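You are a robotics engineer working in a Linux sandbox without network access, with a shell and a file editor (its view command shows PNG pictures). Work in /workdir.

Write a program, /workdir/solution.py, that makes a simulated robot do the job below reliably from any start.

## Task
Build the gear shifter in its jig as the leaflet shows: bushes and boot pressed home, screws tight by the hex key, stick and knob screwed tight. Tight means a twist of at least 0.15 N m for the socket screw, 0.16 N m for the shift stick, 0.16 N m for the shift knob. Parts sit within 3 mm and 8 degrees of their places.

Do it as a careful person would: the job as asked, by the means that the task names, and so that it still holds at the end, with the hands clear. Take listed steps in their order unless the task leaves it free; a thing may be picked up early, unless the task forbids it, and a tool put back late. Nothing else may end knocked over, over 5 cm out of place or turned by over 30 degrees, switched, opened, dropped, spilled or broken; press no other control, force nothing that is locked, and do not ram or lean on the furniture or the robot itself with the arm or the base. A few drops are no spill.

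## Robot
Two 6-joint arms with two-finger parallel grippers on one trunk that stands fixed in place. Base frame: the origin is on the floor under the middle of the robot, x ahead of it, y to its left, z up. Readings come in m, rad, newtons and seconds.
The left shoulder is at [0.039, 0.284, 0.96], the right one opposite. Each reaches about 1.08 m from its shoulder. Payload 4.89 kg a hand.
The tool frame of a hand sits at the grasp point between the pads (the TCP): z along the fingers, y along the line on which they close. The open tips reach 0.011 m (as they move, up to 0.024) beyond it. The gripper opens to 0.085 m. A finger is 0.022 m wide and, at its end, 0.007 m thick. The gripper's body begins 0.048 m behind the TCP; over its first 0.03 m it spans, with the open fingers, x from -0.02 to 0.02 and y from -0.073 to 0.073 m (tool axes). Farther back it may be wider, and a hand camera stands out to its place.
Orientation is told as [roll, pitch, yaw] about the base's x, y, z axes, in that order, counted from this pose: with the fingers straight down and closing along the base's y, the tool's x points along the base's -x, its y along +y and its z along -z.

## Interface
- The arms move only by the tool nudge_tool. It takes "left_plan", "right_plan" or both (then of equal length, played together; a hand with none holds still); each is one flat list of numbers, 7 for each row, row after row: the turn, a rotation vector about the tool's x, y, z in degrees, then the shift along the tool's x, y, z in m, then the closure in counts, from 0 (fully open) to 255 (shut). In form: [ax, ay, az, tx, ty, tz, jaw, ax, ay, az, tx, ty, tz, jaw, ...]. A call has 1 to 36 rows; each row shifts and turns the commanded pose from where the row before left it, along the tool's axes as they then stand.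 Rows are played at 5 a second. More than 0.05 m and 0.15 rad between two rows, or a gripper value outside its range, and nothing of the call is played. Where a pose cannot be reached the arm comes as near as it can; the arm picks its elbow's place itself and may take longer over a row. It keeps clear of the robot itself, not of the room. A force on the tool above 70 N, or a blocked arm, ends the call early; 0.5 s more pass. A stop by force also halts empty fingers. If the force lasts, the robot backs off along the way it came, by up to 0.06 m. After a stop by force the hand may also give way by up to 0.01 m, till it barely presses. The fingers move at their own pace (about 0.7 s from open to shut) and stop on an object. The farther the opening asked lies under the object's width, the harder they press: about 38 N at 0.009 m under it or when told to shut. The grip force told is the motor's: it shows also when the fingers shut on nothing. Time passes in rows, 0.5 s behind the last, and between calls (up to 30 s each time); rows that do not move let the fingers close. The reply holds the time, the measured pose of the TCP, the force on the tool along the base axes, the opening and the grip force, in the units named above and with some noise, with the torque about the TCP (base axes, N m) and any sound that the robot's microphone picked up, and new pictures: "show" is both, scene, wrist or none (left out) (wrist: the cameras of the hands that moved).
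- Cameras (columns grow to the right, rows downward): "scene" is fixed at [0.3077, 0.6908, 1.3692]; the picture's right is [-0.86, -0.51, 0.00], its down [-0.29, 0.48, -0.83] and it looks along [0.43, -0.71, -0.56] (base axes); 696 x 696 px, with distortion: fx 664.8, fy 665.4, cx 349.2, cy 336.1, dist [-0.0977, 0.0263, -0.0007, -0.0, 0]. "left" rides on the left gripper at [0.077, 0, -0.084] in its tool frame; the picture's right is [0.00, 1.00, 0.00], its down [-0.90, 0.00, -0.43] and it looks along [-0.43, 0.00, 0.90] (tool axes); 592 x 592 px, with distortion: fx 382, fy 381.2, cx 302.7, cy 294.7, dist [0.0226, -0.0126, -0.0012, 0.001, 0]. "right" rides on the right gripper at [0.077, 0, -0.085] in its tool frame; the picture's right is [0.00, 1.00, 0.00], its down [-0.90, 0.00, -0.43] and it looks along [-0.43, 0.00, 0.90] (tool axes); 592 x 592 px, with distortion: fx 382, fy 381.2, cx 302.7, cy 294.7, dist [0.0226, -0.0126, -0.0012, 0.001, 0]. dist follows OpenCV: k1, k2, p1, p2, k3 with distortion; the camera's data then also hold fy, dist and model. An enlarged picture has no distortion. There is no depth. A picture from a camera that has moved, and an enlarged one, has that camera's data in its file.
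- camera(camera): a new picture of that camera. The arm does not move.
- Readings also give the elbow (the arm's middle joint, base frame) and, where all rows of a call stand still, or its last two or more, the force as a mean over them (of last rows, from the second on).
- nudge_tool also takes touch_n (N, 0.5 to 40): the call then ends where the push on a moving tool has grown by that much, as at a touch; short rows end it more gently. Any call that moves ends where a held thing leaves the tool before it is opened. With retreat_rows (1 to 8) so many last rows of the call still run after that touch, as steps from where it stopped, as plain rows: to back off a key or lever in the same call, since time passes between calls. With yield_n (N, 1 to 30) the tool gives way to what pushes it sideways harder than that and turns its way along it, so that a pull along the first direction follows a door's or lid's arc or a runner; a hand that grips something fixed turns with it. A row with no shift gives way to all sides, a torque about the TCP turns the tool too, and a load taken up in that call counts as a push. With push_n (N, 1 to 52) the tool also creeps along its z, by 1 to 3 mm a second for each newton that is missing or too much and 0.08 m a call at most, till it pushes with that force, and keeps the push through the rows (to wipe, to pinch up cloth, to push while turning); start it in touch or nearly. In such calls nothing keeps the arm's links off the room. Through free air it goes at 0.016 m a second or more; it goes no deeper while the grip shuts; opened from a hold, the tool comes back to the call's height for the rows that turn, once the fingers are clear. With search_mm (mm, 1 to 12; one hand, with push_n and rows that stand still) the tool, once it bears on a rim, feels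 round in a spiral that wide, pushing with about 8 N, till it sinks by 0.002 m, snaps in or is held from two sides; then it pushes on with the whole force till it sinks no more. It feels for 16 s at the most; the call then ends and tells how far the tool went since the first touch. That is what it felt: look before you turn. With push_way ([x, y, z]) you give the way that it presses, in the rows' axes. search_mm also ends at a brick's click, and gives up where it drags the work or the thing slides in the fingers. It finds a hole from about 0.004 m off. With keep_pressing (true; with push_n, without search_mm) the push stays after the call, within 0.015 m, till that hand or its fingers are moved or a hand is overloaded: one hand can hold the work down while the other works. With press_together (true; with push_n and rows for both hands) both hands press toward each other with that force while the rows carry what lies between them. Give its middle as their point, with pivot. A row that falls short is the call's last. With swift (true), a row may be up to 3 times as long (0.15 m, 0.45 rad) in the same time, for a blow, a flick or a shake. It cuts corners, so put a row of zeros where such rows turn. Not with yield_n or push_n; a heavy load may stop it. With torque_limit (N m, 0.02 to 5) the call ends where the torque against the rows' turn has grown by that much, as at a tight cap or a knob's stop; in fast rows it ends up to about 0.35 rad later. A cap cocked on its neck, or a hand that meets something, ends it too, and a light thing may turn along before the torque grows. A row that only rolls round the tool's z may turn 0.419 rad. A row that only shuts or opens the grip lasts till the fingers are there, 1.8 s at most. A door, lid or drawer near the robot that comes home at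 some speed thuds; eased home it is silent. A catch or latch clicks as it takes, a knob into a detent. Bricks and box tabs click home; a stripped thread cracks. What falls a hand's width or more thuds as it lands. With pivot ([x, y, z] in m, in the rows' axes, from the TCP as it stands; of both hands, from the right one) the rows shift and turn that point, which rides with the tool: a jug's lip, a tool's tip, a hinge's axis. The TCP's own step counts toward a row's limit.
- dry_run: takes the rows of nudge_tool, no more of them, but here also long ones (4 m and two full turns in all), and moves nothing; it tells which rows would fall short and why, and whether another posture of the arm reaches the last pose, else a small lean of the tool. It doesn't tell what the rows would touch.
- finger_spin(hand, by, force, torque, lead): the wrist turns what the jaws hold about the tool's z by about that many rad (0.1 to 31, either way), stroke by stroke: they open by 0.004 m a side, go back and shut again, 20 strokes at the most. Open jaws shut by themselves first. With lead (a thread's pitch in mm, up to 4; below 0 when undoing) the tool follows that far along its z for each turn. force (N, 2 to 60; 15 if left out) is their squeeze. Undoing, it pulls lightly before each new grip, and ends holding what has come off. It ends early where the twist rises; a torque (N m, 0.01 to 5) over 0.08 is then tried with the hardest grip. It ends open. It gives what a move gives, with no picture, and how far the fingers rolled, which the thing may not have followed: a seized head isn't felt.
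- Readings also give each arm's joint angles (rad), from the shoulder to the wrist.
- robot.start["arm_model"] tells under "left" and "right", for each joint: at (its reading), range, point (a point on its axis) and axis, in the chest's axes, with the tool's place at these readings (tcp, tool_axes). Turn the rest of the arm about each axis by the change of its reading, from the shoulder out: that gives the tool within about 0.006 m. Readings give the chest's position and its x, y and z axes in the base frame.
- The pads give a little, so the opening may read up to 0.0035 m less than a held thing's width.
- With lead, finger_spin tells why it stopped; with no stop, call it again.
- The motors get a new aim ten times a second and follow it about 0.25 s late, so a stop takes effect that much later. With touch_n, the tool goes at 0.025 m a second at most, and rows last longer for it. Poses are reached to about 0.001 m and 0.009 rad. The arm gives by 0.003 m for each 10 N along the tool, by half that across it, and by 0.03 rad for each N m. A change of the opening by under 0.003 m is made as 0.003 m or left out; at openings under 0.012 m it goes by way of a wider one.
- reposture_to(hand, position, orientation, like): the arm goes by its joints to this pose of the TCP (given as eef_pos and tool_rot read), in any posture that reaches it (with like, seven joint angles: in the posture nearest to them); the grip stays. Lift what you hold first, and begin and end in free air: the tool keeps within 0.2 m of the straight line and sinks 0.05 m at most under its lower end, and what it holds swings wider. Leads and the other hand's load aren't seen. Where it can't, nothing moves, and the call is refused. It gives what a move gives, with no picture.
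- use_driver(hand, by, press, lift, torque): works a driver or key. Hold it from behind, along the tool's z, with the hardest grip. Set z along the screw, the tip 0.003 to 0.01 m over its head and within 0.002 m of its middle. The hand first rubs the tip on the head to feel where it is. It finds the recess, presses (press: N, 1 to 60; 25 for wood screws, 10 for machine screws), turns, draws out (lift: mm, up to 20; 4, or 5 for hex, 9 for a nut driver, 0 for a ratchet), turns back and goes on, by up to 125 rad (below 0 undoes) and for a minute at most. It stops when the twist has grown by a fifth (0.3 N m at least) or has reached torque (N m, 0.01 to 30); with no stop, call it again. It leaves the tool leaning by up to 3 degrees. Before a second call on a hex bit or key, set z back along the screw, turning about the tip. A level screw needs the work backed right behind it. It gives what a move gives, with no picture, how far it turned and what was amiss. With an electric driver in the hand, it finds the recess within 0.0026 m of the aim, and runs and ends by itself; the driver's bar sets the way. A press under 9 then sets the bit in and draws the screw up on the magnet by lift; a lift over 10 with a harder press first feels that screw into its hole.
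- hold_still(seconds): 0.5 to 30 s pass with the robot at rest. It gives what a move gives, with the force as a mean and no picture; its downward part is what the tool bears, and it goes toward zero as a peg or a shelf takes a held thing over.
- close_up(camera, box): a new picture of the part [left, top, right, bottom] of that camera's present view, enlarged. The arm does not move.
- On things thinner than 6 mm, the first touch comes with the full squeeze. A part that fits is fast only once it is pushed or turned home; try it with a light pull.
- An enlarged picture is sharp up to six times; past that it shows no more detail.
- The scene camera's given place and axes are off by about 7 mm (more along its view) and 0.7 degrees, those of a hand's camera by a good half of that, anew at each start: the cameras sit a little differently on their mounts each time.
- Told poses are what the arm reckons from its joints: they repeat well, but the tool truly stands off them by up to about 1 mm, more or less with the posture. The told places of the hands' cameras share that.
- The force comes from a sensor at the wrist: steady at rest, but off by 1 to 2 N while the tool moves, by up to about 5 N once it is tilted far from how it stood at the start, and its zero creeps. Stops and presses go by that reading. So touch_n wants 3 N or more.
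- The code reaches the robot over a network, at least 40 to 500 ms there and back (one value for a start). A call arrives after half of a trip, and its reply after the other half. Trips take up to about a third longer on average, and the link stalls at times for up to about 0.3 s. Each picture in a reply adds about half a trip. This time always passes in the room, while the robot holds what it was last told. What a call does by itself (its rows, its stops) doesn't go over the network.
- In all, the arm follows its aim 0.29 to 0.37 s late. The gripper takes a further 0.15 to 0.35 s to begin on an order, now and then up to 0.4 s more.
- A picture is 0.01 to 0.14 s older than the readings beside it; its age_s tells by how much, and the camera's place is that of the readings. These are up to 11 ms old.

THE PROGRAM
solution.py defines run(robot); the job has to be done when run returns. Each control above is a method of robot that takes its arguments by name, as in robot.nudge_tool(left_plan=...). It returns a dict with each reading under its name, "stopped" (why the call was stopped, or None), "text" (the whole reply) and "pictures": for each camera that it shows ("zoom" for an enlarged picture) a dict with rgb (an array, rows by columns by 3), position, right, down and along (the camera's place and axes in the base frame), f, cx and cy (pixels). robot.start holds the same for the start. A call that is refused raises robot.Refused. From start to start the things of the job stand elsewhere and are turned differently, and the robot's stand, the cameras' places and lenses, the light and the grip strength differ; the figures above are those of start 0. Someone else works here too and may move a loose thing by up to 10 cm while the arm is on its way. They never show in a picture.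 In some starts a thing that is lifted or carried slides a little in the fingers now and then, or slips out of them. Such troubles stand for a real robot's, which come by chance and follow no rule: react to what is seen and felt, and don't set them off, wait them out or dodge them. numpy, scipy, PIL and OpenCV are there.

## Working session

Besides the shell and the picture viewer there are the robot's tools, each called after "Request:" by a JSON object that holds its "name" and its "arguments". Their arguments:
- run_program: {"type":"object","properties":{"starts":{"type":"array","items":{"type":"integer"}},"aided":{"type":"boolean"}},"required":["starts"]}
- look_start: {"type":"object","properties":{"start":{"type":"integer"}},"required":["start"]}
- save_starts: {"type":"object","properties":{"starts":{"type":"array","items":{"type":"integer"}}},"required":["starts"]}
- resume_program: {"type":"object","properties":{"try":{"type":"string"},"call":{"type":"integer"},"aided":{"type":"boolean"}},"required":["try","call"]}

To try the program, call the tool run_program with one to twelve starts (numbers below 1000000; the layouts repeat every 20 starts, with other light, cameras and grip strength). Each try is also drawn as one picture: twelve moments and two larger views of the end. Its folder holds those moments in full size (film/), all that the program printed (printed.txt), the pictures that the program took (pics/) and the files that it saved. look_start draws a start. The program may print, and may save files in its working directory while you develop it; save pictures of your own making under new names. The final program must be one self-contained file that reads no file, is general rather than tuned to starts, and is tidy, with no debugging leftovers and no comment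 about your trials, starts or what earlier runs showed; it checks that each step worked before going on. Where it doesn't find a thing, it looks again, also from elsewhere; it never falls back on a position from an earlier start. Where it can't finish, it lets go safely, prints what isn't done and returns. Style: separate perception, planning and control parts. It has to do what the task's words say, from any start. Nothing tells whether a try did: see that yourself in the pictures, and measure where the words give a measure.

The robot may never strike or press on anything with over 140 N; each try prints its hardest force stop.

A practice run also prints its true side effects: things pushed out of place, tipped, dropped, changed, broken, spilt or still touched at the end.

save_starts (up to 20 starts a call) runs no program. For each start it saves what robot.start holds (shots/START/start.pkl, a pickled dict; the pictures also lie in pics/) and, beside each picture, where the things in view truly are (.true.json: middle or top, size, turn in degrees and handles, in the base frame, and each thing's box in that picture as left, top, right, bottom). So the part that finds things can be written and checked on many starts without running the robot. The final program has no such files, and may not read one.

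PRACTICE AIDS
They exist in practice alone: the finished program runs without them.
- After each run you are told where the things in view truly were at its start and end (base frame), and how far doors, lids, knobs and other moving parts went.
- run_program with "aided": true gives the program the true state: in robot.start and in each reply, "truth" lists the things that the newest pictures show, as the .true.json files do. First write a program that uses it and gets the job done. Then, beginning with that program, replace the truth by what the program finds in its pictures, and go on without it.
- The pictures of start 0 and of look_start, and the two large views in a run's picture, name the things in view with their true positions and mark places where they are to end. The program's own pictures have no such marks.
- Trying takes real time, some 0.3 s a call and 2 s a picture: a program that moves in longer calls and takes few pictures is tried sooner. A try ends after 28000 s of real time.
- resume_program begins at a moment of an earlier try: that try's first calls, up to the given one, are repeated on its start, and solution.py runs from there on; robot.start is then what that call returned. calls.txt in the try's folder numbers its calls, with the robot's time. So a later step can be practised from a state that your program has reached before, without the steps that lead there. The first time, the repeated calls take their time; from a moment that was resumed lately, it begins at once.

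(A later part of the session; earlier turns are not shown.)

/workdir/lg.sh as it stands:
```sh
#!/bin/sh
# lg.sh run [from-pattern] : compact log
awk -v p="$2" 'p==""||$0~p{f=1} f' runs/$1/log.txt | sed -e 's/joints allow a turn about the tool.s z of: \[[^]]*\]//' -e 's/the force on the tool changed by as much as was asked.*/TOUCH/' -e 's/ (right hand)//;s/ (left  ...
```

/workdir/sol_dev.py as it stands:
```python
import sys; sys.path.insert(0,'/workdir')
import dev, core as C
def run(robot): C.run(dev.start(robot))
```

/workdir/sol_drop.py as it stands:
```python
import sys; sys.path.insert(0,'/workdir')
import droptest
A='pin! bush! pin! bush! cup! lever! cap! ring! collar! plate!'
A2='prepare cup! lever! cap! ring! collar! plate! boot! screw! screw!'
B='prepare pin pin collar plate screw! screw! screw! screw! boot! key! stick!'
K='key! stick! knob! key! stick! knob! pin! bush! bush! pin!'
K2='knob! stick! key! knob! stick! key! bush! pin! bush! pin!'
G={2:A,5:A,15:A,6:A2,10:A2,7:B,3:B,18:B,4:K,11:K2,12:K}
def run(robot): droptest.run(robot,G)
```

Request:
{"name": "run_program", "arguments": {"starts": [40,45,47,48,49,51,56,57,59,43,53]}}

```text
start 40: the program ran to its end; ended at 2263 s after 841 calls; force stops 0; side effects: none; picture: runs/023_start40/film.png
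truly, at the start (base frame, m): dowel pin middle [0.803, -0.149, 0.767], turned -121.0 degrees; dowel pin middle [0.784, -0.179, 0.767], turned -121.0 degrees; white pivot cup middle [0.655, 0.277, 0.748], turned 120.0 degrees; blue pivot cap middle [0.939, 0.098, 0.747], turned -174.0 degrees; ball lever middle [0.944, -0.183, 0.79], turned 89.0 degrees; brass thrust ring middle [0.68, -0.25, 0.785], turned -121.0 degrees; red collar middle [0.825, 0.266, 0.756], turned 24.0 degrees; retainer plate middle [0.682, 0.116, 0.747], turned 123.0 degrees; yellow mount bush middle [0.753, -0.13, 0.773], turned -121.0 degrees; yellow mount bush middle [0.727, -0.173, 0.773], turned -121.0 degrees; socket screw middle [0.755, -0.219, 0.77], turned -121.0 degrees; socket screw middle [0.736, -0.249, 0.77], turned -121.0 degrees; socket screw middle [0.718, -0.279, 0.77], turned -121.0 degrees; socket screw middle [0.7, -0.309, 0.77], turned -121.0 degrees; dust boot middle [0.751, 0.366, 0.752], turned -142.0 degrees; shift stick middle [0.816, -0.234, 0.816], turned -121.0 degrees
truly, at the end (base frame, m): dowel pin middle [0.83, 0.028, 0.795], turned -79.0 degrees; ball lever middle [0.83, 0.06, 0.811], turned 85.0 degrees; red collar middle [0.83, 0.06, 0.798], turned -91.0 degrees; retainer plate middle [0.83, 0.06, 0.821], turned 89.0 degrees; yellow mount bush middle [0.831, 0.126, 0.76], turned -139.0 degrees; yellow mount bush middle [0.829, -0.006, 0.76], turned -41.0 degrees; socket screw middle [0.813, 0.092, 0.803], turned 124.0 degrees; socket screw middle [0.847, 0.028, 0.803], turned -72.0 degrees; socket screw middle [0.813, 0.028, 0.803], turned -121.0 degrees; dust boot middle [0.83, 0.06, 0.834], turned 127.0 degrees; shift stick middle [0.83, 0.06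, 0.892], turned -104.0 degrees; shift knob middle [0.83, 0.06, 0.943], turned 2.0 degrees; orange hex key middle [0.755, -0.334, 0.815], turned -122.0 degrees

start 45: the program ran to its end; ended at 968 s after 408 calls; force stops 0; side effects: none; picture: runs/023_start45/film.png
truly, at the start (base frame, m): dowel pin middle [0.723, -0.14, 0.767], turned -76.0 degrees; dowel pin middle [0.732, -0.174, 0.767], turned -76.0 degrees; white pivot cup middle [0.704, 0.119, 0.748], turned -114.0 degrees; blue pivot cap middle [0.803, 0.399, 0.747], turned 24.0 degrees; ball lever middle [0.923, -0.147, 0.79], turned 59.0 degrees; brass thrust ring middle [0.71, -0.298, 0.785], turned -76.0 degrees; red collar middle [0.668, 0.015, 0.756], turned -173.0 degrees; retainer plate middle [0.917, 0.334, 0.747], turned -60.0 degrees; yellow mount bush middle [0.676, -0.162, 0.773], turned -76.0 degrees; yellow mount bush middle [0.688, -0.211, 0.773], turned -76.0 degrees; socket screw middle [0.741, -0.223, 0.77], turned -76.0 degrees; socket screw middle [0.749, -0.257, 0.77], turned -76.0 degrees; socket screw middle [0.758, -0.291, 0.77], turned -76.0 degrees; socket screw middle [0.767, -0.325, 0.77], turned -76.0 degrees; dust boot middle [0.663, 0.282, 0.752], turned -88.0 degrees; shift stick middle [0.794, -0.189, 0.816], turned -76.0 degrees
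truly, at the end (base frame, m): dowel pin middle [0.831, 0.092, 0.795], turned -53.0 degrees; dowel pin middle [0.831, 0.028, 0.795], turned -75.0 degrees; ball lever middle [0.832, 0.06, 0.811], turned 90.0 degrees; brass thrust ring middle [0.832, 0.06, 0.81], turned -54.0 degrees; red collar middle [0.831, 0.06, 0.798], turned 90.0 degrees; retainer plate middle [0.831, 0.06, 0.821], turned -90.0 degrees; yellow mount bush middle [0.831, 0.126, 0.76], turned -131.0 degrees; yellow mount bush middle [0.831, -0.006, 0.76], turned -131.0 degrees; socket screw middle [0.814, 0.092, 0.803], turned 51.0 degrees; socket screw middle [0.848, 0.028, 0.805], turned -19.0 degrees; socket screw middle [0.758, -0.291, 0.77], turned -76.0 degrees; socket screw middle [0.767, -0.325, 0.77], turned -76.0 degrees; dust boot middle [0.663, 0.282, 0.752], turned -88.0 degrees; shift stick middle [0.794, -0.189, 0.816], turned -76.0 degrees; shift knob middle [0.807, -0.247, 0.795], turned -76.0 degrees

start 47: the program ran to its end; ended at 2252 s after 935 calls; force stops 0; side effects: none; picture: runs/023_start47/film.png
truly, at the start (base frame, m): dowel pin middle [0.819, -0.112, 0.767], turned -105.0 degrees; dowel pin middle [0.81, -0.146, 0.767], turned -105.0 degrees; white pivot cup middle [0.772, 0.35, 0.748], turned -65.0 degrees; blue pivot cap middle [0.844, 0.4, 0.747], turned 58.0 degrees; ball lever middle [0.823, -0.405, 0.79], turned 11.0 degrees; brass thrust ring middle [0.729, -0.243, 0.785], turned -105.0 degrees; red collar middle [0.725, 0.229, 0.756], turned 75.0 degrees; retainer plate middle [0.904, 0.279, 0.747], turned 28.0 degrees; yellow mount bush middle [0.766, -0.108, 0.773], turned -105.0 degrees; yellow mount bush middle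 [0.753, -0.157, 0.773], turned -105.0 degrees; socket screw middle [0.793, -0.193, 0.77], turned -105.0 degrees; socket screw middle [0.784, -0.227, 0.77], turned -105.0 degrees; socket screw middle [0.774, -0.261, 0.77], turned -105.0 degrees; socket screw middle [0.765, -0.295, 0.77], turned -105.0 degrees; dust boot middle [0.927, 0.173, 0.752], turned -94.0 degrees; shift stick middle [0.856, -0.19, 0.816], turned -105.0 degrees
truly, at the end (base frame, m): dowel pin middle [0.83, 0.093, 0.795], turned -102.0 degrees; dowel pin middle [0.829, 0.029, 0.795], turned -102.0 degrees; ball lever middle [0.83, 0.061, 0.811], turned 85.0 degrees; red collar middle [0.83, 0.061, 0.798], turned -91.0 degrees; retainer plate middle [0.829, 0.061, 0.821], turned 89.0 degrees; yellow mount bush middle [0.831, 0.126, 0.76], turned -140.0 degrees; yellow mount bush middle [0.829, -0.006, 0.76], turned -31.0 degrees; socket screw middle [0.813, 0.093, 0.803], turned 103.0 degrees; socket screw middle [0.847, 0.028, 0.803], turned 35.0 degrees; socket screw middle [0.847, 0.092, 0.803], turned -113.0 degrees; socket screw middle [0.813, 0.029, 0.803], turned -111.0 degrees; dust boot middle [0.829, 0.061, 0.834], turned -163.0 degrees; shift stick middle [0.83, 0.062, 0.892], turned -84.0 degrees; shift knob middle [0.83, 0.062, 0.943], turned 13.0 degrees

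start 48: the program ran to its end; ended at 1500 s after 619 calls; force stops 0; side effects: none; picture: runs/023_start48/film.png
truly, at the start (base frame, m): dowel pin middle [0.851, -0.223, 0.767], turned -75.0 degrees; dowel pin middle [0.86, -0.256, 0.767], turned -75.0 degrees; white pivot cup middle [0.942, 0.113, 0.748], turned -150.0 degrees; blue pivot cap middle [0.852, 0.264, 0.747], turned -142.0 degrees; ball lever middle [0.693, -0.187, 0.79], turned -167.0 degrees; brass thrust ring middle [0.84, -0.381, 0.785], turned -75.0 degrees; red collar middle [0.819, 0.41, 0.756], turned -150.0 degrees; retainer plate middle [0.774, 0.14, 0.747], turned -77.0 degrees; yellow mount bush middle [0.803, -0.246, 0.773], turned -75.0 degrees; yellow mount bush middle [0.816, -0.294, 0.773], turned -75.0 degrees; socket screw middle [0.869, -0.306, 0.77], turned -75.0 degrees; socket screw middle [0.878, -0.34, 0.77], turned -75.0 degrees; socket screw middle [0.887, -0.373, 0.77], turned -75.0 degrees; socket screw middle [0.896, -0.407, 0.77], turned -75.0 degrees; dust boot middle [0.742, 0.23, 0.752], turned -2.0 degrees; shift stick middle [0.922, -0.271, 0.816], turned -75.0 degrees
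truly, at the end (base frame, m): dowel pin middle [0.829, -0.008, 0.795], turned -11.0 degrees; dowel pin middle [0.829, -0.072, 0.795], turned -56.0 degrees; ball lever middle [0.829, -0.04, 0.811], turned -90.0 degrees; brass thrust ring middle [0.829, -0.04, 0.81], turned -57.0 degrees; red collar middle [0.829, -0.039, 0.798], turned 90.0 degrees; retainer plate middle [0.83, -0.039, 0.821], turned -90.0 degrees; yellow mount bush middle [0.83, 0.026, 0.76], turned 42.0 degrees; yellow mount bush middle [0.829, -0.106, 0.76], turned 19.0 degrees; socket screw middle [0.813, -0.008, 0.803], turned -109.0 degrees; socket screw middle [0.846, -0.072, 0.803], turned -33.0 degrees; socket screw middle [0.847, -0.008, 0.803], turned 100.0 degrees; socket screw middle [0.812, -0.072, 0.805], turned 49.0 degrees; dust boot middle [0.742, 0.23, 0.752], turned -2.0 degrees; shift stick middle [0.922, -0.271, 0.816], turned -75.0 degrees; shift knob middle [0.936, -0.329, 0.795], turned -75.0 degrees

start 49: the program ran to its end; ended at 954 s after 391 calls; force stops 0; side effects: none; picture: runs/023_start49/film.png
truly, at the start (base frame, m): dowel pin middle [0.84, -0.26, 0.767], turned -68.0 degrees; dowel pin middle [0.853, -0.293, 0.767], turned -68.0 degrees; white pivot cup middle [0.706, -0.063, 0.748], turned 60.0 degrees; blue pivot cap middle [0.869, 0.126, 0.747], turned 0.0 degrees; ball lever middle [0.934, 0.04, 0.79], turned 154.0 degrees; brass thrust ring middle [0.848, -0.419, 0.785], turned -68.0 degrees; red collar middle [0.77, 0.137, 0.756], turned 74.0 degrees; retainer plate middle [0.704, 0.25, 0.747], turned -79.0 degrees; yellow mount bush middle [0.796, -0.289, 0.773], turned -68.0 degrees; yellow mount bush middle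 [0.814, -0.335, 0.773], turned -68.0 degrees; socket screw middle [0.868, -0.341, 0.77], turned -68.0 degrees; socket screw middle [0.881, -0.373, 0.77], turned -68.0 degrees; socket screw middle [0.894, -0.406, 0.77], turned -68.0 degrees; socket screw middle [0.907, -0.438, 0.77], turned -68.0 degrees; dust boot middle [0.707, 0.033, 0.752], turned -47.0 degrees; shift stick middle [0.916, -0.3, 0.816], turned -68.0 degrees
truly, at the end (base frame, m): dowel pin middle [0.83, -0.009, 0.795], turned -18.0 degrees; dowel pin middle [0.83, -0.073, 0.795], turned -51.0 degrees; blue pivot cap middle [0.83, -0.041, 0.799], turned -59.0 degrees; ball lever middle [0.83, -0.041, 0.811], turned 90.0 degrees; brass thrust ring middle [0.831, -0.042, 0.81], turned -40.0 degrees; red collar middle [0.83, -0.041, 0.798], turned 90.0 degrees; retainer plate middle [0.831, -0.041, 0.821], turned -90.0 degrees; yellow mount bush middle [0.83, 0.025, 0.76], turned 40.0 degrees; yellow mount bush middle [0.83, -0.107, 0.76], turned 31.0 degrees; socket screw middle [0.813, -0.009, 0.803], turned 40.0 degrees; socket screw middle [0.847, -0.073, 0.807], turned -81.0 degrees; socket screw middle [0.894, -0.406, 0.77], turned -68.0 degrees; socket screw middle [0.907, -0.438, 0.77], turned -68.0 degrees; dust boot middle [0.707, 0.033, 0.752], turned -47.0 degrees; shift stick middle [0.916, -0.3, 0.816], turned -68.0 degrees; shift knob middle [0.937, -0.356, 0.795], turned -68.0 degrees

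start 51: the program ran to its end; ended at 2064 s after 855 calls; force stops 0; side effects: none; picture: runs/023_start51/film.png
truly, at the start (base frame, m): dowel pin middle [0.821, -0.145, 0.767], turned -102.0 degrees; dowel pin middle [0.814, -0.179, 0.767], turned -102.0 degrees; white pivot cup middle [0.931, 0.152, 0.748], turned -76.0 degrees; blue pivot cap middle [0.922, 0.228, 0.747], turned 97.0 degrees; ball lever middle [0.716, -0.166, 0.79], turned -146.0 degrees; brass thrust ring middle [0.739, -0.281, 0.785], turned -102.0 degrees; red collar middle [0.686, 0.138, 0.756], turned 146.0 degrees; retainer plate middle [0.948, 0.334, 0.747], turned -133.0 degrees; yellow mount bush middle [0.768, -0.144, 0.773], turned -102.0 degrees; yellow mount bush middle [0.758, -0.193, 0.773], turned -102.0 degrees; socket screw middle [0.8, -0.227, 0.77], turned -102.0 degrees; socket screw middle [0.792, -0.261, 0.77], turned -102.0 degrees; socket screw middle [0.785, -0.296, 0.77], turned -102.0 degrees; socket screw middle [0.778, -0.33, 0.77], turned -102.0 degrees; dust boot middle [0.689, 0.397, 0.752], turned -179.0 degrees; shift stick middle [0.862, -0.22, 0.816], turned -102.0 degrees
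truly, at the end (base frame, m): dowel pin middle [0.83, 0.028, 0.795], turned -125.0 degrees; dowel pin middle [0.831, 0.092, 0.795], turned -80.0 degrees; ball lever middle [0.83, 0.06, 0.811], turned -94.0 degrees; brass thrust ring middle [0.831, 0.059, 0.81], turned -86.0 degrees; red collar middle [0.83, 0.059, 0.798], turned 89.0 degrees; retainer plate middle [0.831, 0.059, 0.821], turned 89.0 degrees; yellow mount bush middle [0.829, -0.006, 0.76], turned -50.0 degrees; yellow mount bush middle [0.831, 0.126, 0.76], turned -151.0 degrees; socket screw middle [0.847, 0.028, 0.803], turned -110.0 degrees; socket screw middle [0.813, 0.092, 0.803], turned -175.0 degrees; socket screw middle [0.813, 0.028, 0.803], turned -28.0 degrees; socket screw middle [0.847, 0.092, 0.803], turned -88.0 degrees; dust boot middle [0.831, 0.059, 0.834], turned 77.0 degrees; shift stick middle [0.831, 0.059, 0.892], turned -84.0 degrees; shift knob middle [0.831, 0.058, 0.943], turned -6.0 degrees

start 56: the program ran to its end; ended at 2041 s after 869 calls; force stops 0; side effects: none; picture: runs/023_start56/film.png
truly, at the start (base frame, m): dowel pin middle [0.829, -0.246, 0.767], turned -84.0 degrees; dowel pin middle [0.832, -0.281, 0.767], turned -84.0 degrees; white pivot cup middle [0.889, 0.153, 0.748], turned 62.0 degrees; blue pivot cap middle [0.779, 0.092, 0.747], turned -19.0 degrees; ball lever middle [0.975, -0.059, 0.79], turned -28.0 degrees; brass thrust ring middle [0.791, -0.401, 0.785], turned -84.0 degrees; red collar middle [0.721, -0.012, 0.756], turned -19.0 degrees; retainer plate middle [0.836, 0.376, 0.747], turned 90.0 degrees; yellow mount bush middle [0.778, -0.261, 0.773], turned -84.0 degrees; yellow mount bush middle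 [0.783, -0.311, 0.773], turned -84.0 degrees; socket screw middle [0.833, -0.331, 0.77], turned -84.0 degrees; socket screw middle [0.836, -0.366, 0.77], turned -84.0 degrees; socket screw middle [0.84, -0.401, 0.77], turned -84.0 degrees; socket screw middle [0.843, -0.436, 0.77], turned -84.0 degrees; dust boot middle [0.734, 0.437, 0.752], turned -31.0 degrees; shift stick middle [0.891, -0.306, 0.816], turned -84.0 degrees
truly, at the end (base frame, m): dowel pin middle [0.881, -0.008, 0.795], turned -12.0 degrees; dowel pin middle [0.88, -0.072, 0.795], turned -79.0 degrees; blue pivot cap middle [0.88, -0.04, 0.799], turned -54.0 degrees; red collar middle [0.88, -0.039, 0.798], turned 89.0 degrees; retainer plate middle [0.881, -0.039, 0.821], turned -90.0 degrees; yellow mount bush middle [0.881, 0.026, 0.76], turned -41.0 degrees; yellow mount bush middle [0.879, -0.106, 0.76], turned 10.0 degrees; socket screw middle [0.863, -0.007, 0.803], turned -92.0 degrees; socket screw middle [0.897, -0.072, 0.803], turned 14.0 degrees; socket screw middle [0.897, -0.008, 0.803], turned -17.0 degrees; socket screw middle [0.863, -0.071, 0.803], turned -62.0 degrees; dust boot middle [0.881, -0.039, 0.834], turned -114.0 degrees; shift stick middle [0.88, -0.039, 0.892], turned -64.0 degrees; shift knob middle [0.88, -0.038, 0.943], turned 0.0 degrees

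start 57: the program ran to its end; ended at 2004 s after 796 calls; force stops 0; side effects: none; picture: runs/023_start57/film.png
truly, at the start (base frame, m): dowel pin middle [0.841, -0.144, 0.767], turned -95.0 degrees; dowel pin middle [0.838, -0.178, 0.767], turned -95.0 degrees; white pivot cup middle [0.732, 0.114, 0.748], turned -6.0 degrees; blue pivot cap middle [0.716, 0.017, 0.747], turned -16.0 degrees; ball lever middle [0.686, -0.342, 0.79], turned -52.0 degrees; brass thrust ring middle [0.776, -0.289, 0.785], turned -95.0 degrees; red collar middle [0.945, -0.04, 0.756], turned 27.0 degrees; retainer plate middle [0.857, 0.283, 0.747], turned -126.0 degrees; yellow mount bush middle [0.788, -0.149, 0.773], turned -95.0 degrees; yellow mount bush middle [0.784, -0.199, 0.773], turned -95.0 degrees; socket screw middle [0.83, -0.228, 0.77], turned -95.0 degrees; socket screw middle [0.827, -0.263, 0.77], turned -95.0 degrees; socket screw middle [0.824, -0.298, 0.77], turned -95.0 degrees; socket screw middle [0.821, -0.333, 0.77], turned -95.0 degrees; dust boot middle [0.663, 0.215, 0.752], turned -16.0 degrees; shift stick middle [0.891, -0.213, 0.816], turned -95.0 degrees
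truly, at the end (base frame, m): dowel pin middle [0.83, 0.043, 0.795], turned -108.0 degrees; dowel pin middle [0.83, -0.021, 0.795], turned -81.0 degrees; white pivot cup middle [0.83, 0.01, 0.784], turned -57.0 degrees; blue pivot cap middle [0.83, 0.01, 0.799], turned -87.0 degrees; red collar middle [0.83, 0.01, 0.798], turned 89.0 degrees; retainer plate middle [0.83, 0.011, 0.821], turned 89.0 degrees; yellow mount bush middle [0.831, 0.076, 0.76], turned -132.0 degrees; yellow mount bush middle [0.829, -0.056, 0.76], turned -12.0 degrees; socket screw middle [0.813, 0.043, 0.803], turned 120.0 degrees; socket screw middle [0.847, -0.022, 0.803], turned 23.0 degrees; socket screw middle [0.847, 0.042, 0.803], turned -26.0 degrees; socket screw middle [0.813, -0.021, 0.803], turned -75.0 degrees; dust boot middle [0.83, 0.011, 0.834], turned -88.0 degrees; shift stick middle [0.83, 0.011, 0.892], turned -74.0 degrees; shift knob middle [0.83, 0.011, 0.943], turned -7.0 degrees

start 59: the program ran to its end; ended at 1981 s after 840 calls; force stops 0; side effects: none; picture: runs/023_start59/film.png
truly, at the start (base frame, m): dowel pin middle [0.889, -0.155, 0.767], turned -93.0 degrees; dowel pin middle [0.887, -0.19, 0.767], turned -93.0 degrees; white pivot cup middle [0.731, -0.157, 0.748], turned 94.0 degrees; blue pivot cap middle [0.897, 0.319, 0.747], turned 105.0 degrees; ball lever middle [0.75, 0.052, 0.79], turned -121.0 degrees; brass thrust ring middle [0.829, -0.302, 0.785], turned -93.0 degrees; red collar middle [0.787, 0.239, 0.756], turned 106.0 degrees; retainer plate middle [0.642, 0.351, 0.747], turned 85.0 degrees; yellow mount bush middle [0.837, -0.162, 0.773], turned -93.0 degrees; yellow mount bush middle [0.834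, -0.212, 0.773], turned -93.0 degrees; socket screw middle [0.88, -0.239, 0.77], turned -93.0 degrees; socket screw middle [0.878, -0.274, 0.77], turned -93.0 degrees; socket screw middle [0.876, -0.309, 0.77], turned -93.0 degrees; socket screw middle [0.874, -0.344, 0.77], turned -93.0 degrees; dust boot middle [0.674, 0.225, 0.752], turned -24.0 degrees; shift stick middle [0.941, -0.223, 0.816], turned -93.0 degrees
truly, at the end (base frame, m): dowel pin middle [0.83, -0.022, 0.795], turned -124.0 degrees; dowel pin middle [0.83, 0.042, 0.795], turned -72.0 degrees; ball lever middle [0.83, 0.01, 0.811], turned -95.0 degrees; red collar middle [0.83, 0.01, 0.798], turned 89.0 degrees; retainer plate middle [0.831, 0.01, 0.821], turned -90.0 degrees; yellow mount bush middle [0.829, -0.056, 0.76], turned -41.0 degrees; yellow mount bush middle [0.831, 0.076, 0.76], turned -12.0 degrees; socket screw middle [0.847, -0.023, 0.803], turned -129.0 degrees; socket screw middle [0.813, 0.042, 0.803], turned -81.0 degrees; socket screw middle [0.813, -0.022, 0.803], turned 23.0 degrees; socket screw middle [0.847, 0.041, 0.803], turned -64.0 degrees; dust boot middle [0.831, 0.01, 0.834], turned -96.0 degrees; shift stick middle [0.83, 0.01, 0.892], turned -103.0 degrees; shift knob middle [0.83, 0.011, 0.943], turned -6.0 degrees

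start 43: the program ran to its end; ended at 2384 s after 882 calls; force stops 0; side effects: none; picture: runs/023_start43/film.png
truly, at the start (base frame, m): dowel pin middle [0.86, -0.185, 0.767], turned -121.0 degrees; dowel pin middle [0.842, -0.215, 0.767], turned -121.0 degrees; white pivot cup middle [0.7, 0.232, 0.748], turned -2.0 degrees; blue pivot cap middle [0.769, 0.097, 0.747], turned -164.0 degrees; ball lever middle [1.006, 0.01, 0.79], turned -98.0 degrees; brass thrust ring middle [0.738, -0.287, 0.785], turned -121.0 degrees; red collar middle [0.862, 0.177, 0.756], turned -85.0 degrees; retainer plate middle [0.964, 0.162, 0.747], turned 172.0 degrees; yellow mount bush middle [0.81, -0.167, 0.773], turned -121.0 degrees; yellow mount bush middle [0.785, -0.21, 0.773], turned -121.0 degrees; socket screw middle [0.813, -0.256, 0.77], turned -121.0 degrees; socket screw middle [0.795, -0.286, 0.77], turned -121.0 degrees; socket screw middle [0.777, -0.316, 0.77], turned -121.0 degrees; socket screw middle [0.759, -0.346, 0.77], turned -121.0 degrees; dust boot middle [0.85, 0.324, 0.752], turned 4.0 degrees; shift stick middle [0.875, -0.27, 0.816], turned -121.0 degrees
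truly, at the end (base frame, m): dowel pin middle [0.88, 0.043, 0.795], turned -102.0 degrees; dowel pin middle [0.88, -0.021, 0.795], turned -102.0 degrees; white pivot cup middle [0.88, 0.01, 0.784], turned -72.0 degrees; blue pivot cap middle [0.88, 0.011, 0.799], turned -124.0 degrees; ball lever middle [0.88, 0.011, 0.811], turned -95.0 degrees; red collar middle [0.88, 0.01, 0.798], turned -91.0 degrees; retainer plate middle [0.88, 0.011, 0.821], turned 89.0 degrees; yellow mount bush middle [0.881, 0.076, 0.76], turned -170.0 degrees; yellow mount bush middle [0.879, -0.056, 0.76], turned -42.0 degrees; socket screw middle [0.863, 0.043, 0.803], turned 127.0 degrees; socket screw middle [0.897, -0.022, 0.803], turned -75.0 degrees; socket screw middle [0.897, 0.042, 0.803], turned -121.0 degrees; socket screw middle [0.863, -0.021, 0.803], turned -115.0 degrees; dust boot middle [0.88, 0.011, 0.834], turned -85.0 degrees; shift stick middle [0.88, 0.011, 0.892], turned -115.0 degrees; shift knob middle [0.88, 0.011, 0.943], turned 19.0 degrees

start 53: the program ran to its end; ended at 2403 s after 952 calls; force stops 0; side effects: none; picture: runs/023_start53/film.png
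truly, at the start (base frame, m): dowel pin middle [0.871, -0.22, 0.767], turned -83.0 degrees; dowel pin middle [0.875, -0.255, 0.767], turned -83.0 degrees; white pivot cup middle [0.647, 0.047, 0.748], turned -62.0 degrees; blue pivot cap middle [0.945, 0.068, 0.747], turned -146.0 degrees; ball lever middle [0.899, 0.092, 0.756], turned -133.0 degrees; brass thrust ring middle [0.837, -0.375, 0.785], turned -83.0 degrees; red collar middle [0.912, 0.304, 0.756], turned -160.0 degrees; retainer plate middle [0.863, 0.197, 0.747], turned 172.0 degrees; yellow mount bush middle [0.821, -0.237, 0.773], turned -83.0 degrees; yellow mount bush middle [0.827, -0.286, 0.773], turned -83.0 degrees; socket screw middle [0.877, -0.305, 0.77], turned -83.0 degrees; socket screw middle [0.881, -0.34, 0.77], turned -83.0 degrees; socket screw middle [0.886, -0.375, 0.77], turned -83.0 degrees; socket screw middle [0.89, -0.409, 0.77], turned -83.0 degrees; dust boot middle [0.753, 0.267, 0.752], turned 140.0 degrees; shift stick middle [0.934, -0.278, 0.816], turned -83.0 degrees
truly, at the end (base frame, m): dowel pin middle [0.831, 0.042, 0.795], turned -11.0 degrees; dowel pin middle [0.83, -0.022, 0.795], turned -80.0 degrees; white pivot cup middle [0.83, 0.01, 0.784], turned -105.0 degrees; blue pivot cap middle [0.83, 0.009, 0.799], turned 164.0 degrees; ball lever middle [0.83, 0.01, 0.811], turned 85.0 degrees; red collar middle [0.83, 0.01, 0.798], turned 89.0 degrees; retainer plate middle [0.83, 0.01, 0.821], turned 89.0 degrees; yellow mount bush middle [0.831, 0.076, 0.76], turned 40.0 degrees; yellow mount bush middle [0.829, -0.056, 0.76], turned 11.0 degrees; socket screw middle [0.813, 0.042, 0.803], turned -111.0 degrees; socket screw middle [0.847, -0.022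, 0.803], turned 27.0 degrees; socket screw middle [0.847, 0.042, 0.803], turned -11.0 degrees; socket screw middle [0.813, -0.022, 0.803], turned -73.0 degrees; dust boot middle [0.83, 0.01, 0.834], turned 65.0 degrees; shift stick middle [0.83, 0.009, 0.892], turned -65.0 degrees; shift knob middle [0.83, 0.009, 0.943], turned 9.0 degrees
```

```bash
cd /workdir
for s in 40 45 47 48 49 51 56 57 59 43 53; do echo "== $s: $(tail -n 3 runs/023_start$s/log.txt | grep -v '^  ' | cut -c1-150)"; grep -E "^(finding|laying|fitting|tightening|putting|leaving|Stopped|The shifter)" runs/023_start$s/log.txt | cut -c1-130 | uniq -c; done
```

```text
== 40: == saved s24 {'what': 'fitting the knob'} at call 840 t 2258 cpu 85 rss 297 clock 19:57
The shifter is built.
      1 fitting the collar: the collar could not be gripped
      1 fitting the screw: the screw can't be gripped on its thread
      1 The shifter is built.
== 45: Stopped, as it goes wrong again and again. Not done: fitting the screw, fitting the screw, fitting the screw, tightening a screw, tightening a screw, 
      5 fitting the screw: the screw can't be gripped on its thread
      1 Stopped, as it goes wrong again and again. Not done: fitting the screw, fitting the screw, fitting the screw, tightening a screw, 
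== 47: == saved s24 {'what': 'fitting the knob'} at call 934 t 2247 cpu 88 rss 298 clock 19:57
The shifter is built.
      5 fitting the screw: the screw can't be gripped on its thread
      1 The shifter is built.
== 48: Stopped, as it goes wrong again and again. Not done: fitting the screw, tightening a screw, tightening a screw, tightening a screw, tightening a screw
      3 fitting the screw: the screw can't be gripped on its thread
      1 fitting the screw: the screw slipped out of the fingers
      4 fitting the screw: the screw can't be gripped on its thread
      1 Stopped, as it goes wrong again and again. Not done: fitting the screw, tightening a screw, tightening a screw, tightening a screw
== 49: Stopped, as it goes wrong again and again. Not done: fitting the screw, fitting the screw, fitting the screw, tightening a screw, tightening a screw, 
      5 fitting the screw: the screw can't be gripped on its thread
      1 Stopped, as it goes wrong again and again. Not done: fitting the screw, fitting the screw, fitting the screw, tightening a screw, 
== 51: == saved s24 {'what': 'fitting the knob'} at call 854 t 2059 cpu 81 rss 301 clock 20:00
The shifter is built.
      2 fitting the screw: the screw can't be gripped on its thread
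      1 fitting the stick: there is no free way for the arm
      1 The shifter is built.
== 56: == saved s24 {'what': 'fitting the knob'} at call 868 t 2036 cpu 81 rss 300 clock 19:58
The shifter is built.
      1 fitting the cap: the cap could not be gripped
      1 The shifter is built.
== 57: == saved s24 {'what': 'fitting the knob'} at call 795 t 1999 cpu 75 rss 298 clock 19:52
The shifter is built.
      1 The shifter is built.
== 59: == saved s24 {'what': 'fitting the knob'} at call 839 t 1976 cpu 79 rss 297 clock 19:53
The shifter is built.
      1 fitting the screw: the screw can't be gripped on its thread
      1 The shifter is built.
== 43: == saved s24 {'what': 'fitting the knob'} at call 881 t 2379 cpu 86 rss 297 clock 20:10
The shifter is built.
      1 tightening a screw: the key sticks in a screw
      1 The shifter is built.
== 53: == saved s24 {'what': 'fitting the knob'} at call 951 t 2398 cpu 133 rss 299 clock 20:05
The shifter is built.
      1 fitting the lever: the lever is not seen in its seat
      1 The shifter is built.
```

```bash
cd /workdir; W=150 ./lg.sh 023_start49 "saved s13" | grep -v -E "^ *(File|~|\^|raise|self\.|return|arm, _|core\.|$)" | sed -n 14,75p
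```

```text
 #272 close_up right
 fit screw 0.68 (847.5 -71.6 831.1 | 0.5 -0.5 -89.4) moved [-0.31 0.5 0.25]
 fit jig 0.62 (831.2 -43.8 781.7 | -0.0 0.1 -90.4) moved [0.76 -0.88 0.62]
 #273 t663.2 R 2r j252 -> [847.6 -73.9 895.8] [-0.1 -4.9 -50.5] F[-0.5 0.3 0. ] T[-0.03 -0.04 0.01] o12.8 g28 
 #274 t667.8 R 19r j252 {'touch_n': 8.0} -> [846.4 -72.8 847.2] [0. -4.8 -50.5] F[-0.9 2.2 3.5] T[0.04 0.01 0. ] o12.8 g28 
 > lower screw -0.6
 #275 t669.5 R 2r j193 -> [846.4 -72.9 845.6] [0. -4.8 -50.5] F[-0.3 -0.1 1.4] T[-0.01 -0.01 0.01] o20.4 g0 
 #276 t671.3 R 5r j193 -> [846.5 -72.7 875.8] [0. -4.8 -50.5] F[-0.3 0.2 -0.2] T[-0.02 -0.03 -0.02] o20.8 g0 
 #277 close_up right
 > fit_height screw 0.0 score 0.43
 > plan_twirl right c7.5 gap5.0 90 [0. 6. -20.]
 #278 t675.4 R 10r j186 -> [848.5 -75.1 911.1] [0. 6. -20.3] F[-0.4 0.9 -0.2] T[-0.1 -0.04 0.01] o23.6 g0 
 #279 close_up right
 fit jig 0.63 (831.0 -43.9 781.6 | -0.1 0.3 -90.4) moved [0.5 -0.86 0.5 ]
 #280 t677.3 R 4r j186 -> [848. -75. 880.7] [0. 6.5 -20.4] F[-0.1 0.6 -0.1] T[-0.05 -0.01 0.02] o23.6 g0 
 #281 t679.7 R 8r j186 {'touch_n': 8.0} -> [848.3 -75. 855.8] [0. 6.4 -20.4] F[-0.3 0.7 -0.1] T[-0.07 -0.04 0.01] o23.6 g0 
 #282 t681.6 R 2r j252 -> [848.7 -74.1 855.8] [0.1 6.4 -20.3] F[1.1 2.8 0.1] T[0.02 -0.06 0.02] o12.8 g28 
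 #283 t685.1 R 12r j252 {'push_n': 2.836274008399544, 'torque_limit': 0.15, way} -> [847.8 -75.4 858.2] [-0.1 6.3 -110.1] F[-0.3 0.4 0.1] T[-0.01 -0.0
 > wind turned 90 twist 0.00 zero [-0.58 0.5 0.28 -0.09 -0.03 0.02]
 #284 t686.9 R 2r j186 -> [847.9 -75.5 858.4] [-0.1 6.3 -110.1] F[-0.5 0.1 0.3] T[0.01 -0.06 -0.01] o22.8 g0 
 > run_down screw turned 90 left 5.1
 #285 t690.1 R 12r j186 -> [848.7 -75.1 855.2] [0.4 6.3 -20.2] F[-0.1 0.6 -0.2] T[-0.05 -0.01 0. ] o22.8 g0 
 #286 t691.7 R 2r j252 -> [848.4 -75.2 857.5] [0.4 6.3 -20.2] F[-0.6 0.7 3.6] T[-0.08 -0.01 0. ] o0.0 g18 
 #287 t693.5 R 2r j186 -> [848.6 -75.3 855.4] [0.4 6.3 -20.2] F[-0.3 0.3 -0.4] T[-0.01 -0.03 0.01] o22.8 g0 
fitting the screw: the screw can't be gripped on its thread
 #288 t695.6 R 7r j186 -> [848.7 -75.2 894.6] [0.4 6.2 -20.2] F[-0.3 0.7 -0.4] T[-0.07 -0.04 -0.01] o22.8 g0 
 #289 t702.7 R 31r j0 -> [858.1 -77.6 962.9] [0. -0.1 164.6] F[-0.4 0.3 0.2] T[-0.02 -0.04 0.01] o85.3 g0 
 #290 camera right
 #291 t708.4 R 22r j0 -> [803.6 -111.4 955.8] [0.1 -11.8 39.5] F[-0.4 0. 0.7] T[0.02 -0.02 0. ] o85.3 g0 
 #292 camera right
 #293 t711.3 R 9r j0 -> [837.8 -77.6 935.8] [0. -11.8 14.4] F[-0.2 -0.3 0.8] T[0.05 0.02 0.02] o85.3 g0 
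 #294 close_up right
 fit jig 0.64 (831.7 -43.6 781.1 | -0.1 0.3 -90.4) moved [1.21 -0.59 -0.04]
 > fit_height screw 0.0 score 0.58
 #295 t717.4 R 24r j0 -> [836.1 -86.6 935.7] [-0.1 0. -135.4] F[-0.8 0.4 0.1] T[-0.03 -0.1 0. ] o85.3 g0 
 #296 close_up right
 fit jig 0.65 (830.7 -43.8 781.2 | -0.2 0.3 -90.4) moved [0.22 -0.78 0.1 ]
 > fit_height screw 0.0 score 0.73
 > plan_twirl right c7.5 gap5.0 90 [-0. 6. -20.]
 #297 t723.9 R 21r j186 -> [849. -74.8 910.7] [0. 6.4 -20.6] F[-0.5 0.8 0.1] T[-0.07 -0.06 0.01] o23.2 g0 
 #298 close_up right
 fit jig 0.62 (831.1 -43.9 781.7 | -0.2 0.2 -90.3) moved [0.65 -0.93 0.54]
 #299 t725.8 R 4r j186 -> [848.5 -74.9 880.8] [-0.1 6.5 -20.1] F[-0.7 0.9 -0.5] T[-0.1 -0.1 0.02] o23.2 g0 
 #300 t728.2 R 8r j186 {'touch_n': 8.0} -> [848.4 -74.7 856.7] [-0.1 6.5 -20.1] F[-0.5 0.8 -0.2] T[-0.09 -0.09 0.02] o23.2 g0 
 #301 t730.0 R 2r j252 -> [848.5 -74.8 857.5] [0. 6.4 -20.1] F[-0.6 1.5 2.2] T[-0.1 -0.1 0.02] o0.0 g18 
 #302 t731.8 R 2r j186 -> [848.4 -74.7 856.6] [0. 6.4 -20.1] F[-0.8 0.9 -0.1] T[-0.11 -0.11 0.02] o22.8 g0 
fitting the screw: the screw can't be gripped on its thread
 #303 t734.0 R 7r j186 -> [848.6 -75. 896.5] [0. 6.4 -20.1] F[-0.7 0.7 -0.4] T[-0.07 -0.09 0. ] o22.8 g0 
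 #304 t739.3 R 22r j186 -> [418.6 -457.2 1079.8] [0.1 -0.1 -0.3] F[-0.2 0.7 0. ] T[-0.07 0. 0.01] o22.8 g0 
 #305 t743.4 L 16r j0 -> [710.2 170. 1118.4] [0. 2.2 0. ] F[0.2 -1.1 0.8] T[0.18 0.03 -0.01] o85.3 g0 
 #306 camera left
 #307 t746.6 L 11r j0 -> [710. 430.5 1119.2] [-0.1 2.2 0.1] F[0.3 -1.3 0.5] T[0.21 0.03 0. ] o85.3 g0 
 #308 camera left
 #309 t749.8 L 11r j0 -> [420.6 461.2 1080.6] [0. 0.2 0. ] F[0.4 -1.5 1.1] T[0.24 0.05 0.01] o85.3 g0 
 #310 t753.4 R 14r j0 -> [709.6 -308.6 1119.2] [0. 2.1 0. ] F[-0.7 0.5 0. ] T[-0.06 -0.09 0.01] o85.3 g0 
 #311 camera right
 #312 t756.3 R 9r j0 -> [710.7 -48.6 1119.1] [0. 2.1 0. ] F[-0.3 0.5 -0.3] T[-0.06 -0.04 0. ] o85.3 g0 
 #313 camera right
 #314 t763.9 R 31r j0 -> [857.8 -77.9 962.9] [0. -0.1 164.3] F[-0.6 0.5 0.4] T[-0.06 -0.06 0.01] o85.3 g0 
 #315 camera right
 #316 t769.3 R 22r j0 -> [803.1 -111.3 956.5] [0.4 -11.9 39.2] F[-0.1 0.5 0.5] T[-0.05 0.02 0. ] o85.3 g0 
 #317 camera right
```

```bash
cd /workdir; for s in 40 45 47 48 51 59; do echo == $s; W=130 ./lg.sh 023_start$s | grep -v -E "^ *(File|~|\^|raise|self\.|return|arm, _|core\.|$)" | grep -B5 "^fitting the screw: the screw can't" | head -20 | grep -v fit; done
```

```text
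== 40
 #316 t853.2 L 4r j195 -> [848.3 27.7 882.3] [0.2 -12.2 39.7] F[-0.1 0.1 0.3] T[-0.03 0.01 -0.01] o20.0 g0 
 #317 t855.7 L 8r j195 {'touch_n': 8.0} -> [848.5 27.5 858. ] [0.1 -12.2 39.7] F[-0.1 -0.5 -0.2] T[0.05 0. 0. ] o20.0 g0 
 #318 t857.8 L 2r j252 -> [847.9 27.4 860.7] [-0.1 -11.8 39.8] F[-0.7 -0.4 0.5] T[0.02 -0.08 -0.02] o0.0 g33 stopped in row 2: the
 #319 t859.5 L 2r j195 -> [847.9 27.3 860.7] [-0.1 -11.8 39.7] F[-1. -0.4 -0.5] T[0.07 -0.11 -0.01] o20.0 g0 
== 45
 #294 t696.1 L 2r j195 -> [847.7 27.8 856.8] [-0.4 -11.6 -109.9] F[-0.3 -0.8 0.1] T[0.11 -0.03 0. ] o20.0 g0 
 > run_down screw turned 150 left 4.4
 #295 t701.0 L 21r j195 -> [847.8 28. 856.6] [-0.3 -11.8 40.2] F[0.2 -0.3 -1.5] T[0.08 -0.02 0. ] o20.0 g0 
 #296 t702.5 L 2r j252 -> [847.5 28. 858.7] [-0.4 -11.8 40.1] F[-1.6 0.1 2.9] T[0.07 0.04 -0.01] o0.0 g18 
 #297 t704.6 L 2r j195 -> [847.5 28. 858.8] [-0.4 -11.8 40.1] F[0.4 -0.3 -1.5] T[0.08 0.01 0.01] o20.0 g0 
--
 #328 t782.2 L 2r j195 -> [847.4 27.9 854.2] [-0.3 -11.5 -109.5] F[-0.3 -1. -0.1] T[0.15 -0.05 0. ] o20.3 g0 
 > run_down screw turned 150 left 1.8
 #329 t786.9 L 20r j195 -> [847.5 27.3 854.6] [-0.1 -11.7 39.7] F[-0.1 0.2 -1.6] T[0.02 -0.07 -0.01] o20.3 g0 
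 #330 t788.6 L 2r j252 -> [847.2 27.2 856.4] [0. -11.6 39.7] F[-2.2 0.8 2.7] T[0.06 0.02 0.01] o0.0 g18 
 #331 t790.3 L 2r j195 -> [847.1 27.2 856.5] [-0.1 -11.7 39.7] F[-0.1 0.2 -1.4] T[0.03 -0.06 0. ] o20.0 g0 
--
 #353 t841.0 L 4r j195 -> [846.9 27.7 879.6] [0. -12.1 39.7] F[-0.6 -0.7 -1.3] T[0.15 -0.12 0.01] o20.3 g0 
 #354 t843.3 L 8r j195 {'touch_n': 8.0} -> [847.3 27.7 854.6] [0. -12.1 39.7] F[-0.2 -0.1 -1.6] T[0.06 -0.07 0.01] o20.3 g0 
 #355 t844.8 L 2r j252 -> [847. 27.4 856.9] [0. -12. 39.7] F[-1.1 -0.1 2.3] T[0.08 0.05 0.01] o0.0 g18 
 #356 t846.7 L 2r j195 -> [847. 27.4 857. ] [0. -12. 39.7] F[0.3 -0.2 -1.5] T[0.07 -0.02 0.02] o20.0 g0 
== 47
 #285 t706.5 L 4r j195 -> [847.8 30.2 882.8] [-0.1 -12. 39.8] F[0. 0.6 0.1] T[-0.09 0.01 0.02] o20.0 g0 
 #286 t708.9 L 8r j195 {'touch_n': 8.0} -> [848. 29. 858.8] [-0.1 -12. 39.8] F[0.5 0.6 0.4] T[-0.09 0.1 0.04] o20.0 g0 
 #287 t710.5 L 2r j252 -> [847.9 29.7 860.2] [-0.1 -11.9 40.3] F[-0.1 0.3 2.7] T[-0.03 0.14 0.06] o0.0 g23 
 #288 t712.1 L 2r j195 -> [847.9 29.8 859.2] [-0.1 -11.9 40.3] F[1. -0.1 0.1] T[0.02 0.14 0.06] o20.0 g0 
--
 #300 t739.2 L 4r j195 -> [847.5 29.5 883.9] [0. -12.3 39.9] F[0. 0.4 0.4] T[-0.06 0.03 0.01] o20.0 g0 
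 #301 t741.5 L 8r j195 {'touch_n': 8.0} -> [847.8 29.5 858.7] [-0.1 -12.2 39.9] F[0.6 0.2 0.6] T[-0.03 0.11 0.05] o20.0 g0 
 #302 t743.0 L 2r j252 -> [847.8 29.1 860.3] [-0.1 -12.2 39.9] F[-0.5 -0.4 3. ] T[-0.07 0.09 0.03] o0.0 g23 
 #303 t744.5 L 2r j195 -> [847.4 29.3 858.4] [-0.1 -12.2 39.9] F[0.3 0.2 0.4] T[-0.03 0.07 0.04] o20.0 g0 
--
 #325 t795.7 L 4r j195 -> [847.8 29.2 883.1] [0. -12.2 40.3] F[0.2 0.2 0.7] T[-0.03 0.07 0.04] o19.6 g0 
 #326 t798.0 L 8r j195 {'touch_n': 8.0} -> [848.1 29.1 858.2] [0. -12.2 40.3] F[0.1 0.2 0.2] T[-0.04 0.05 0.04] o19.6 g0 
 #327 t799.7 L 2r j252 -> [847.7 28.7 859.9] [-0.1 -12.1 40.2] F[-1. 0.1 3.6] T[-0.04 0.11 0.03] o0.0 g23 
 #328 t801.4 L 2r j195 -> [847.5 28.7 858. ] [-0.1 -12.1 40.2] F[0.4 0.2 -0.1] T[-0.01 0.08 0.04] o20.0 g0 
== 48
 #283 t675.0 R 2r j186 -> [846.7 -70.6 881.8] [-0.1 5.9 -20. ] F[0.6 -0.2 0.4] T[0.03 0.09 0.01] o23.7 g0 
 #284 t677.3 R 8r j186 {'touch_n': 8.0} -> [846.7 -70.4 856.5] [-0.1 5.9 -20. ] F[0.2 -1. 0.1] T[0.14 0.04 0. ] o23.7 g0 
 #285 t679.2 R 2r j252 -> [846.7 -70.6 858. ] [0. 5.9 -20. ] F[-0.2 -0.3 3.5] T[0.05 0.01 0. ] o0.0 g27 
 #286 t680.7 R 2r j186 -> [846.6 -70.7 856.2] [-0.1 5.9 -20. ] F[-0.2 -0.8 0.3] T[0.11 -0.02 0.01] o22.7 g0 
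--
 #298 t711.5 R 2r j186 -> [846.5 -71. 881.6] [0.2 5.8 -19.7] F[-0.5 -0.1 1.1] T[-0.01 -0.06 0.01] o22.4 g0 
 #299 t713.8 R 8r j186 {'touch_n': 8.0} -> [847. -70.7 857. ] [0.2 5.8 -19.7] F[0.3 0.3 1.3] T[-0.05 0.04 0.01] o22.4 g0 
 #300 t715.7 R 2r j252 -> [847.3 -70.9 857.9] [0.2 5.7 -19.7] F[-0.2 -0.2 3.1] T[-0.06 -0.04 0.01] o0.0 g27 
 #301 t717.2 R 2r j186 -> [846.7 -70.8 856.3] [0.2 5.7 -19.7] F[-0.1 -0.7 0.2] T[0.11 0.01 -0.02] o22.7 g0 
--
 #323 t770.7 R 4r j186 -> [846.9 -71.6 882.7] [0.3 5.9 -19.7] F[0.6 0.7 0.4] T[-0.09 0.11 0.02] o23.0 g0 
 #324 t773.0 R 8r j186 {'touch_n': 8.0} -> [846. -71.3 856.6] [0.2 5.9 -19.7] F[0.3 0. 0.4] T[0. 0.05 0.03] o23.0 g0 
 #325 t775.2 R 2r j252 -> [846.5 -71.2 858.1] [0.2 5.8 -19.7] F[-0.1 -0.6 1.9] T[0.08 -0.04 0. ] o0.0 g27 stopped in row 2: the he
 #326 t776.7 R 2r j186 -> [846.5 -71.2 858. ] [0.2 5.8 -19.7] F[0.6 -0.3 0.7] T[0.04 0.09 0.01] o22.7 g0 
== 51
 #201 t481.4 L 4r j195 -> [848.1 26.8 880.6] [0.1 -12.1 39.4] F[0.8 0.5 0. ] T[-0.07 0.1 0.01] o20.5 g0 
 #202 t483.5 L 7r j195 {'touch_n': 8.0} -> [848.4 26.5 857.2] [0.1 -12.1 39.5] F[0.9 0.4 0. ] T[-0.05 0.12 0.02] o20.5 g0 
 #203 t485.4 L 2r j252 -> [848.3 26.5 859.4] [0.1 -12.1 39.4] F[-1. 0.9 3.7] T[-0.04 0.16 0.01] o0.0 g23 
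 #204 t487.4 L 2r j195 -> [848.2 26.4 859.6] [0.1 -12.1 39.5] F[-0.4 0.4 -0.2] T[-0.03 -0.05 -0.01] o20.2 g0 
--
 #430 t1051.9 L 2r j186 -> [847.1 91. 856.2] [0.4 5.9 20.3] F[0.9 1. 0.5] T[-0.15 0.14 0. ] o22.7 g0 
 > run_down screw turned 90 left 4.8
 #431 t1055.2 L 13r j186 -> [848. 91. 856.9] [-0.5 5.7 110.6] F[-0.2 0.6 0.3] T[-0.08 -0.03 0. ] o22.7 g0 
 #432 t1056.8 L 2r j252 -> [847.5 91.2 858.1] [-0.5 6.2 110.6] F[-1.4 0.1 3.2] T[-0.02 0.07 0. ] o0.0 g24 
 #433 t1058.3 L 2r j186 -> [847.6 90.9 856.3] [-0.5 6.2 110.6] F[0.3 -0.1 -0.7] T[0.02 0.06 0.01] o22.7 g0 
== 59
 #483 t1128.1 L 2r j186 -> [847.7 42.1 853.3] [-0.3 6.4 20. ] F[1.6 -1.3 0.6] T[0.17 0.26 -0.07] o23.2 g0 
 > run_down screw turned 90 left 2.0
 #484 t1131.4 L 13r j186 -> [846.7 42.9 853.2] [-0.1 5.9 109.7] F[1.5 -1.9 0.2] T[0.27 0.24 -0.03] o23.2 g0 
 #485 t1132.8 L 2r j252 -> [846.3 42.7 855.1] [-0.2 6. 110.2] F[0.5 -1.2 4. ] T[0.21 0.21 -0.03] o0.0 g18 
 #486 t1134.1 L 2r j186 -> [846.3 42.6 853.3] [-0.2 6. 110.2] F[2.1 -1.7 0.1] T[0.24 0.3 -0.04] o22.7 g0 
```

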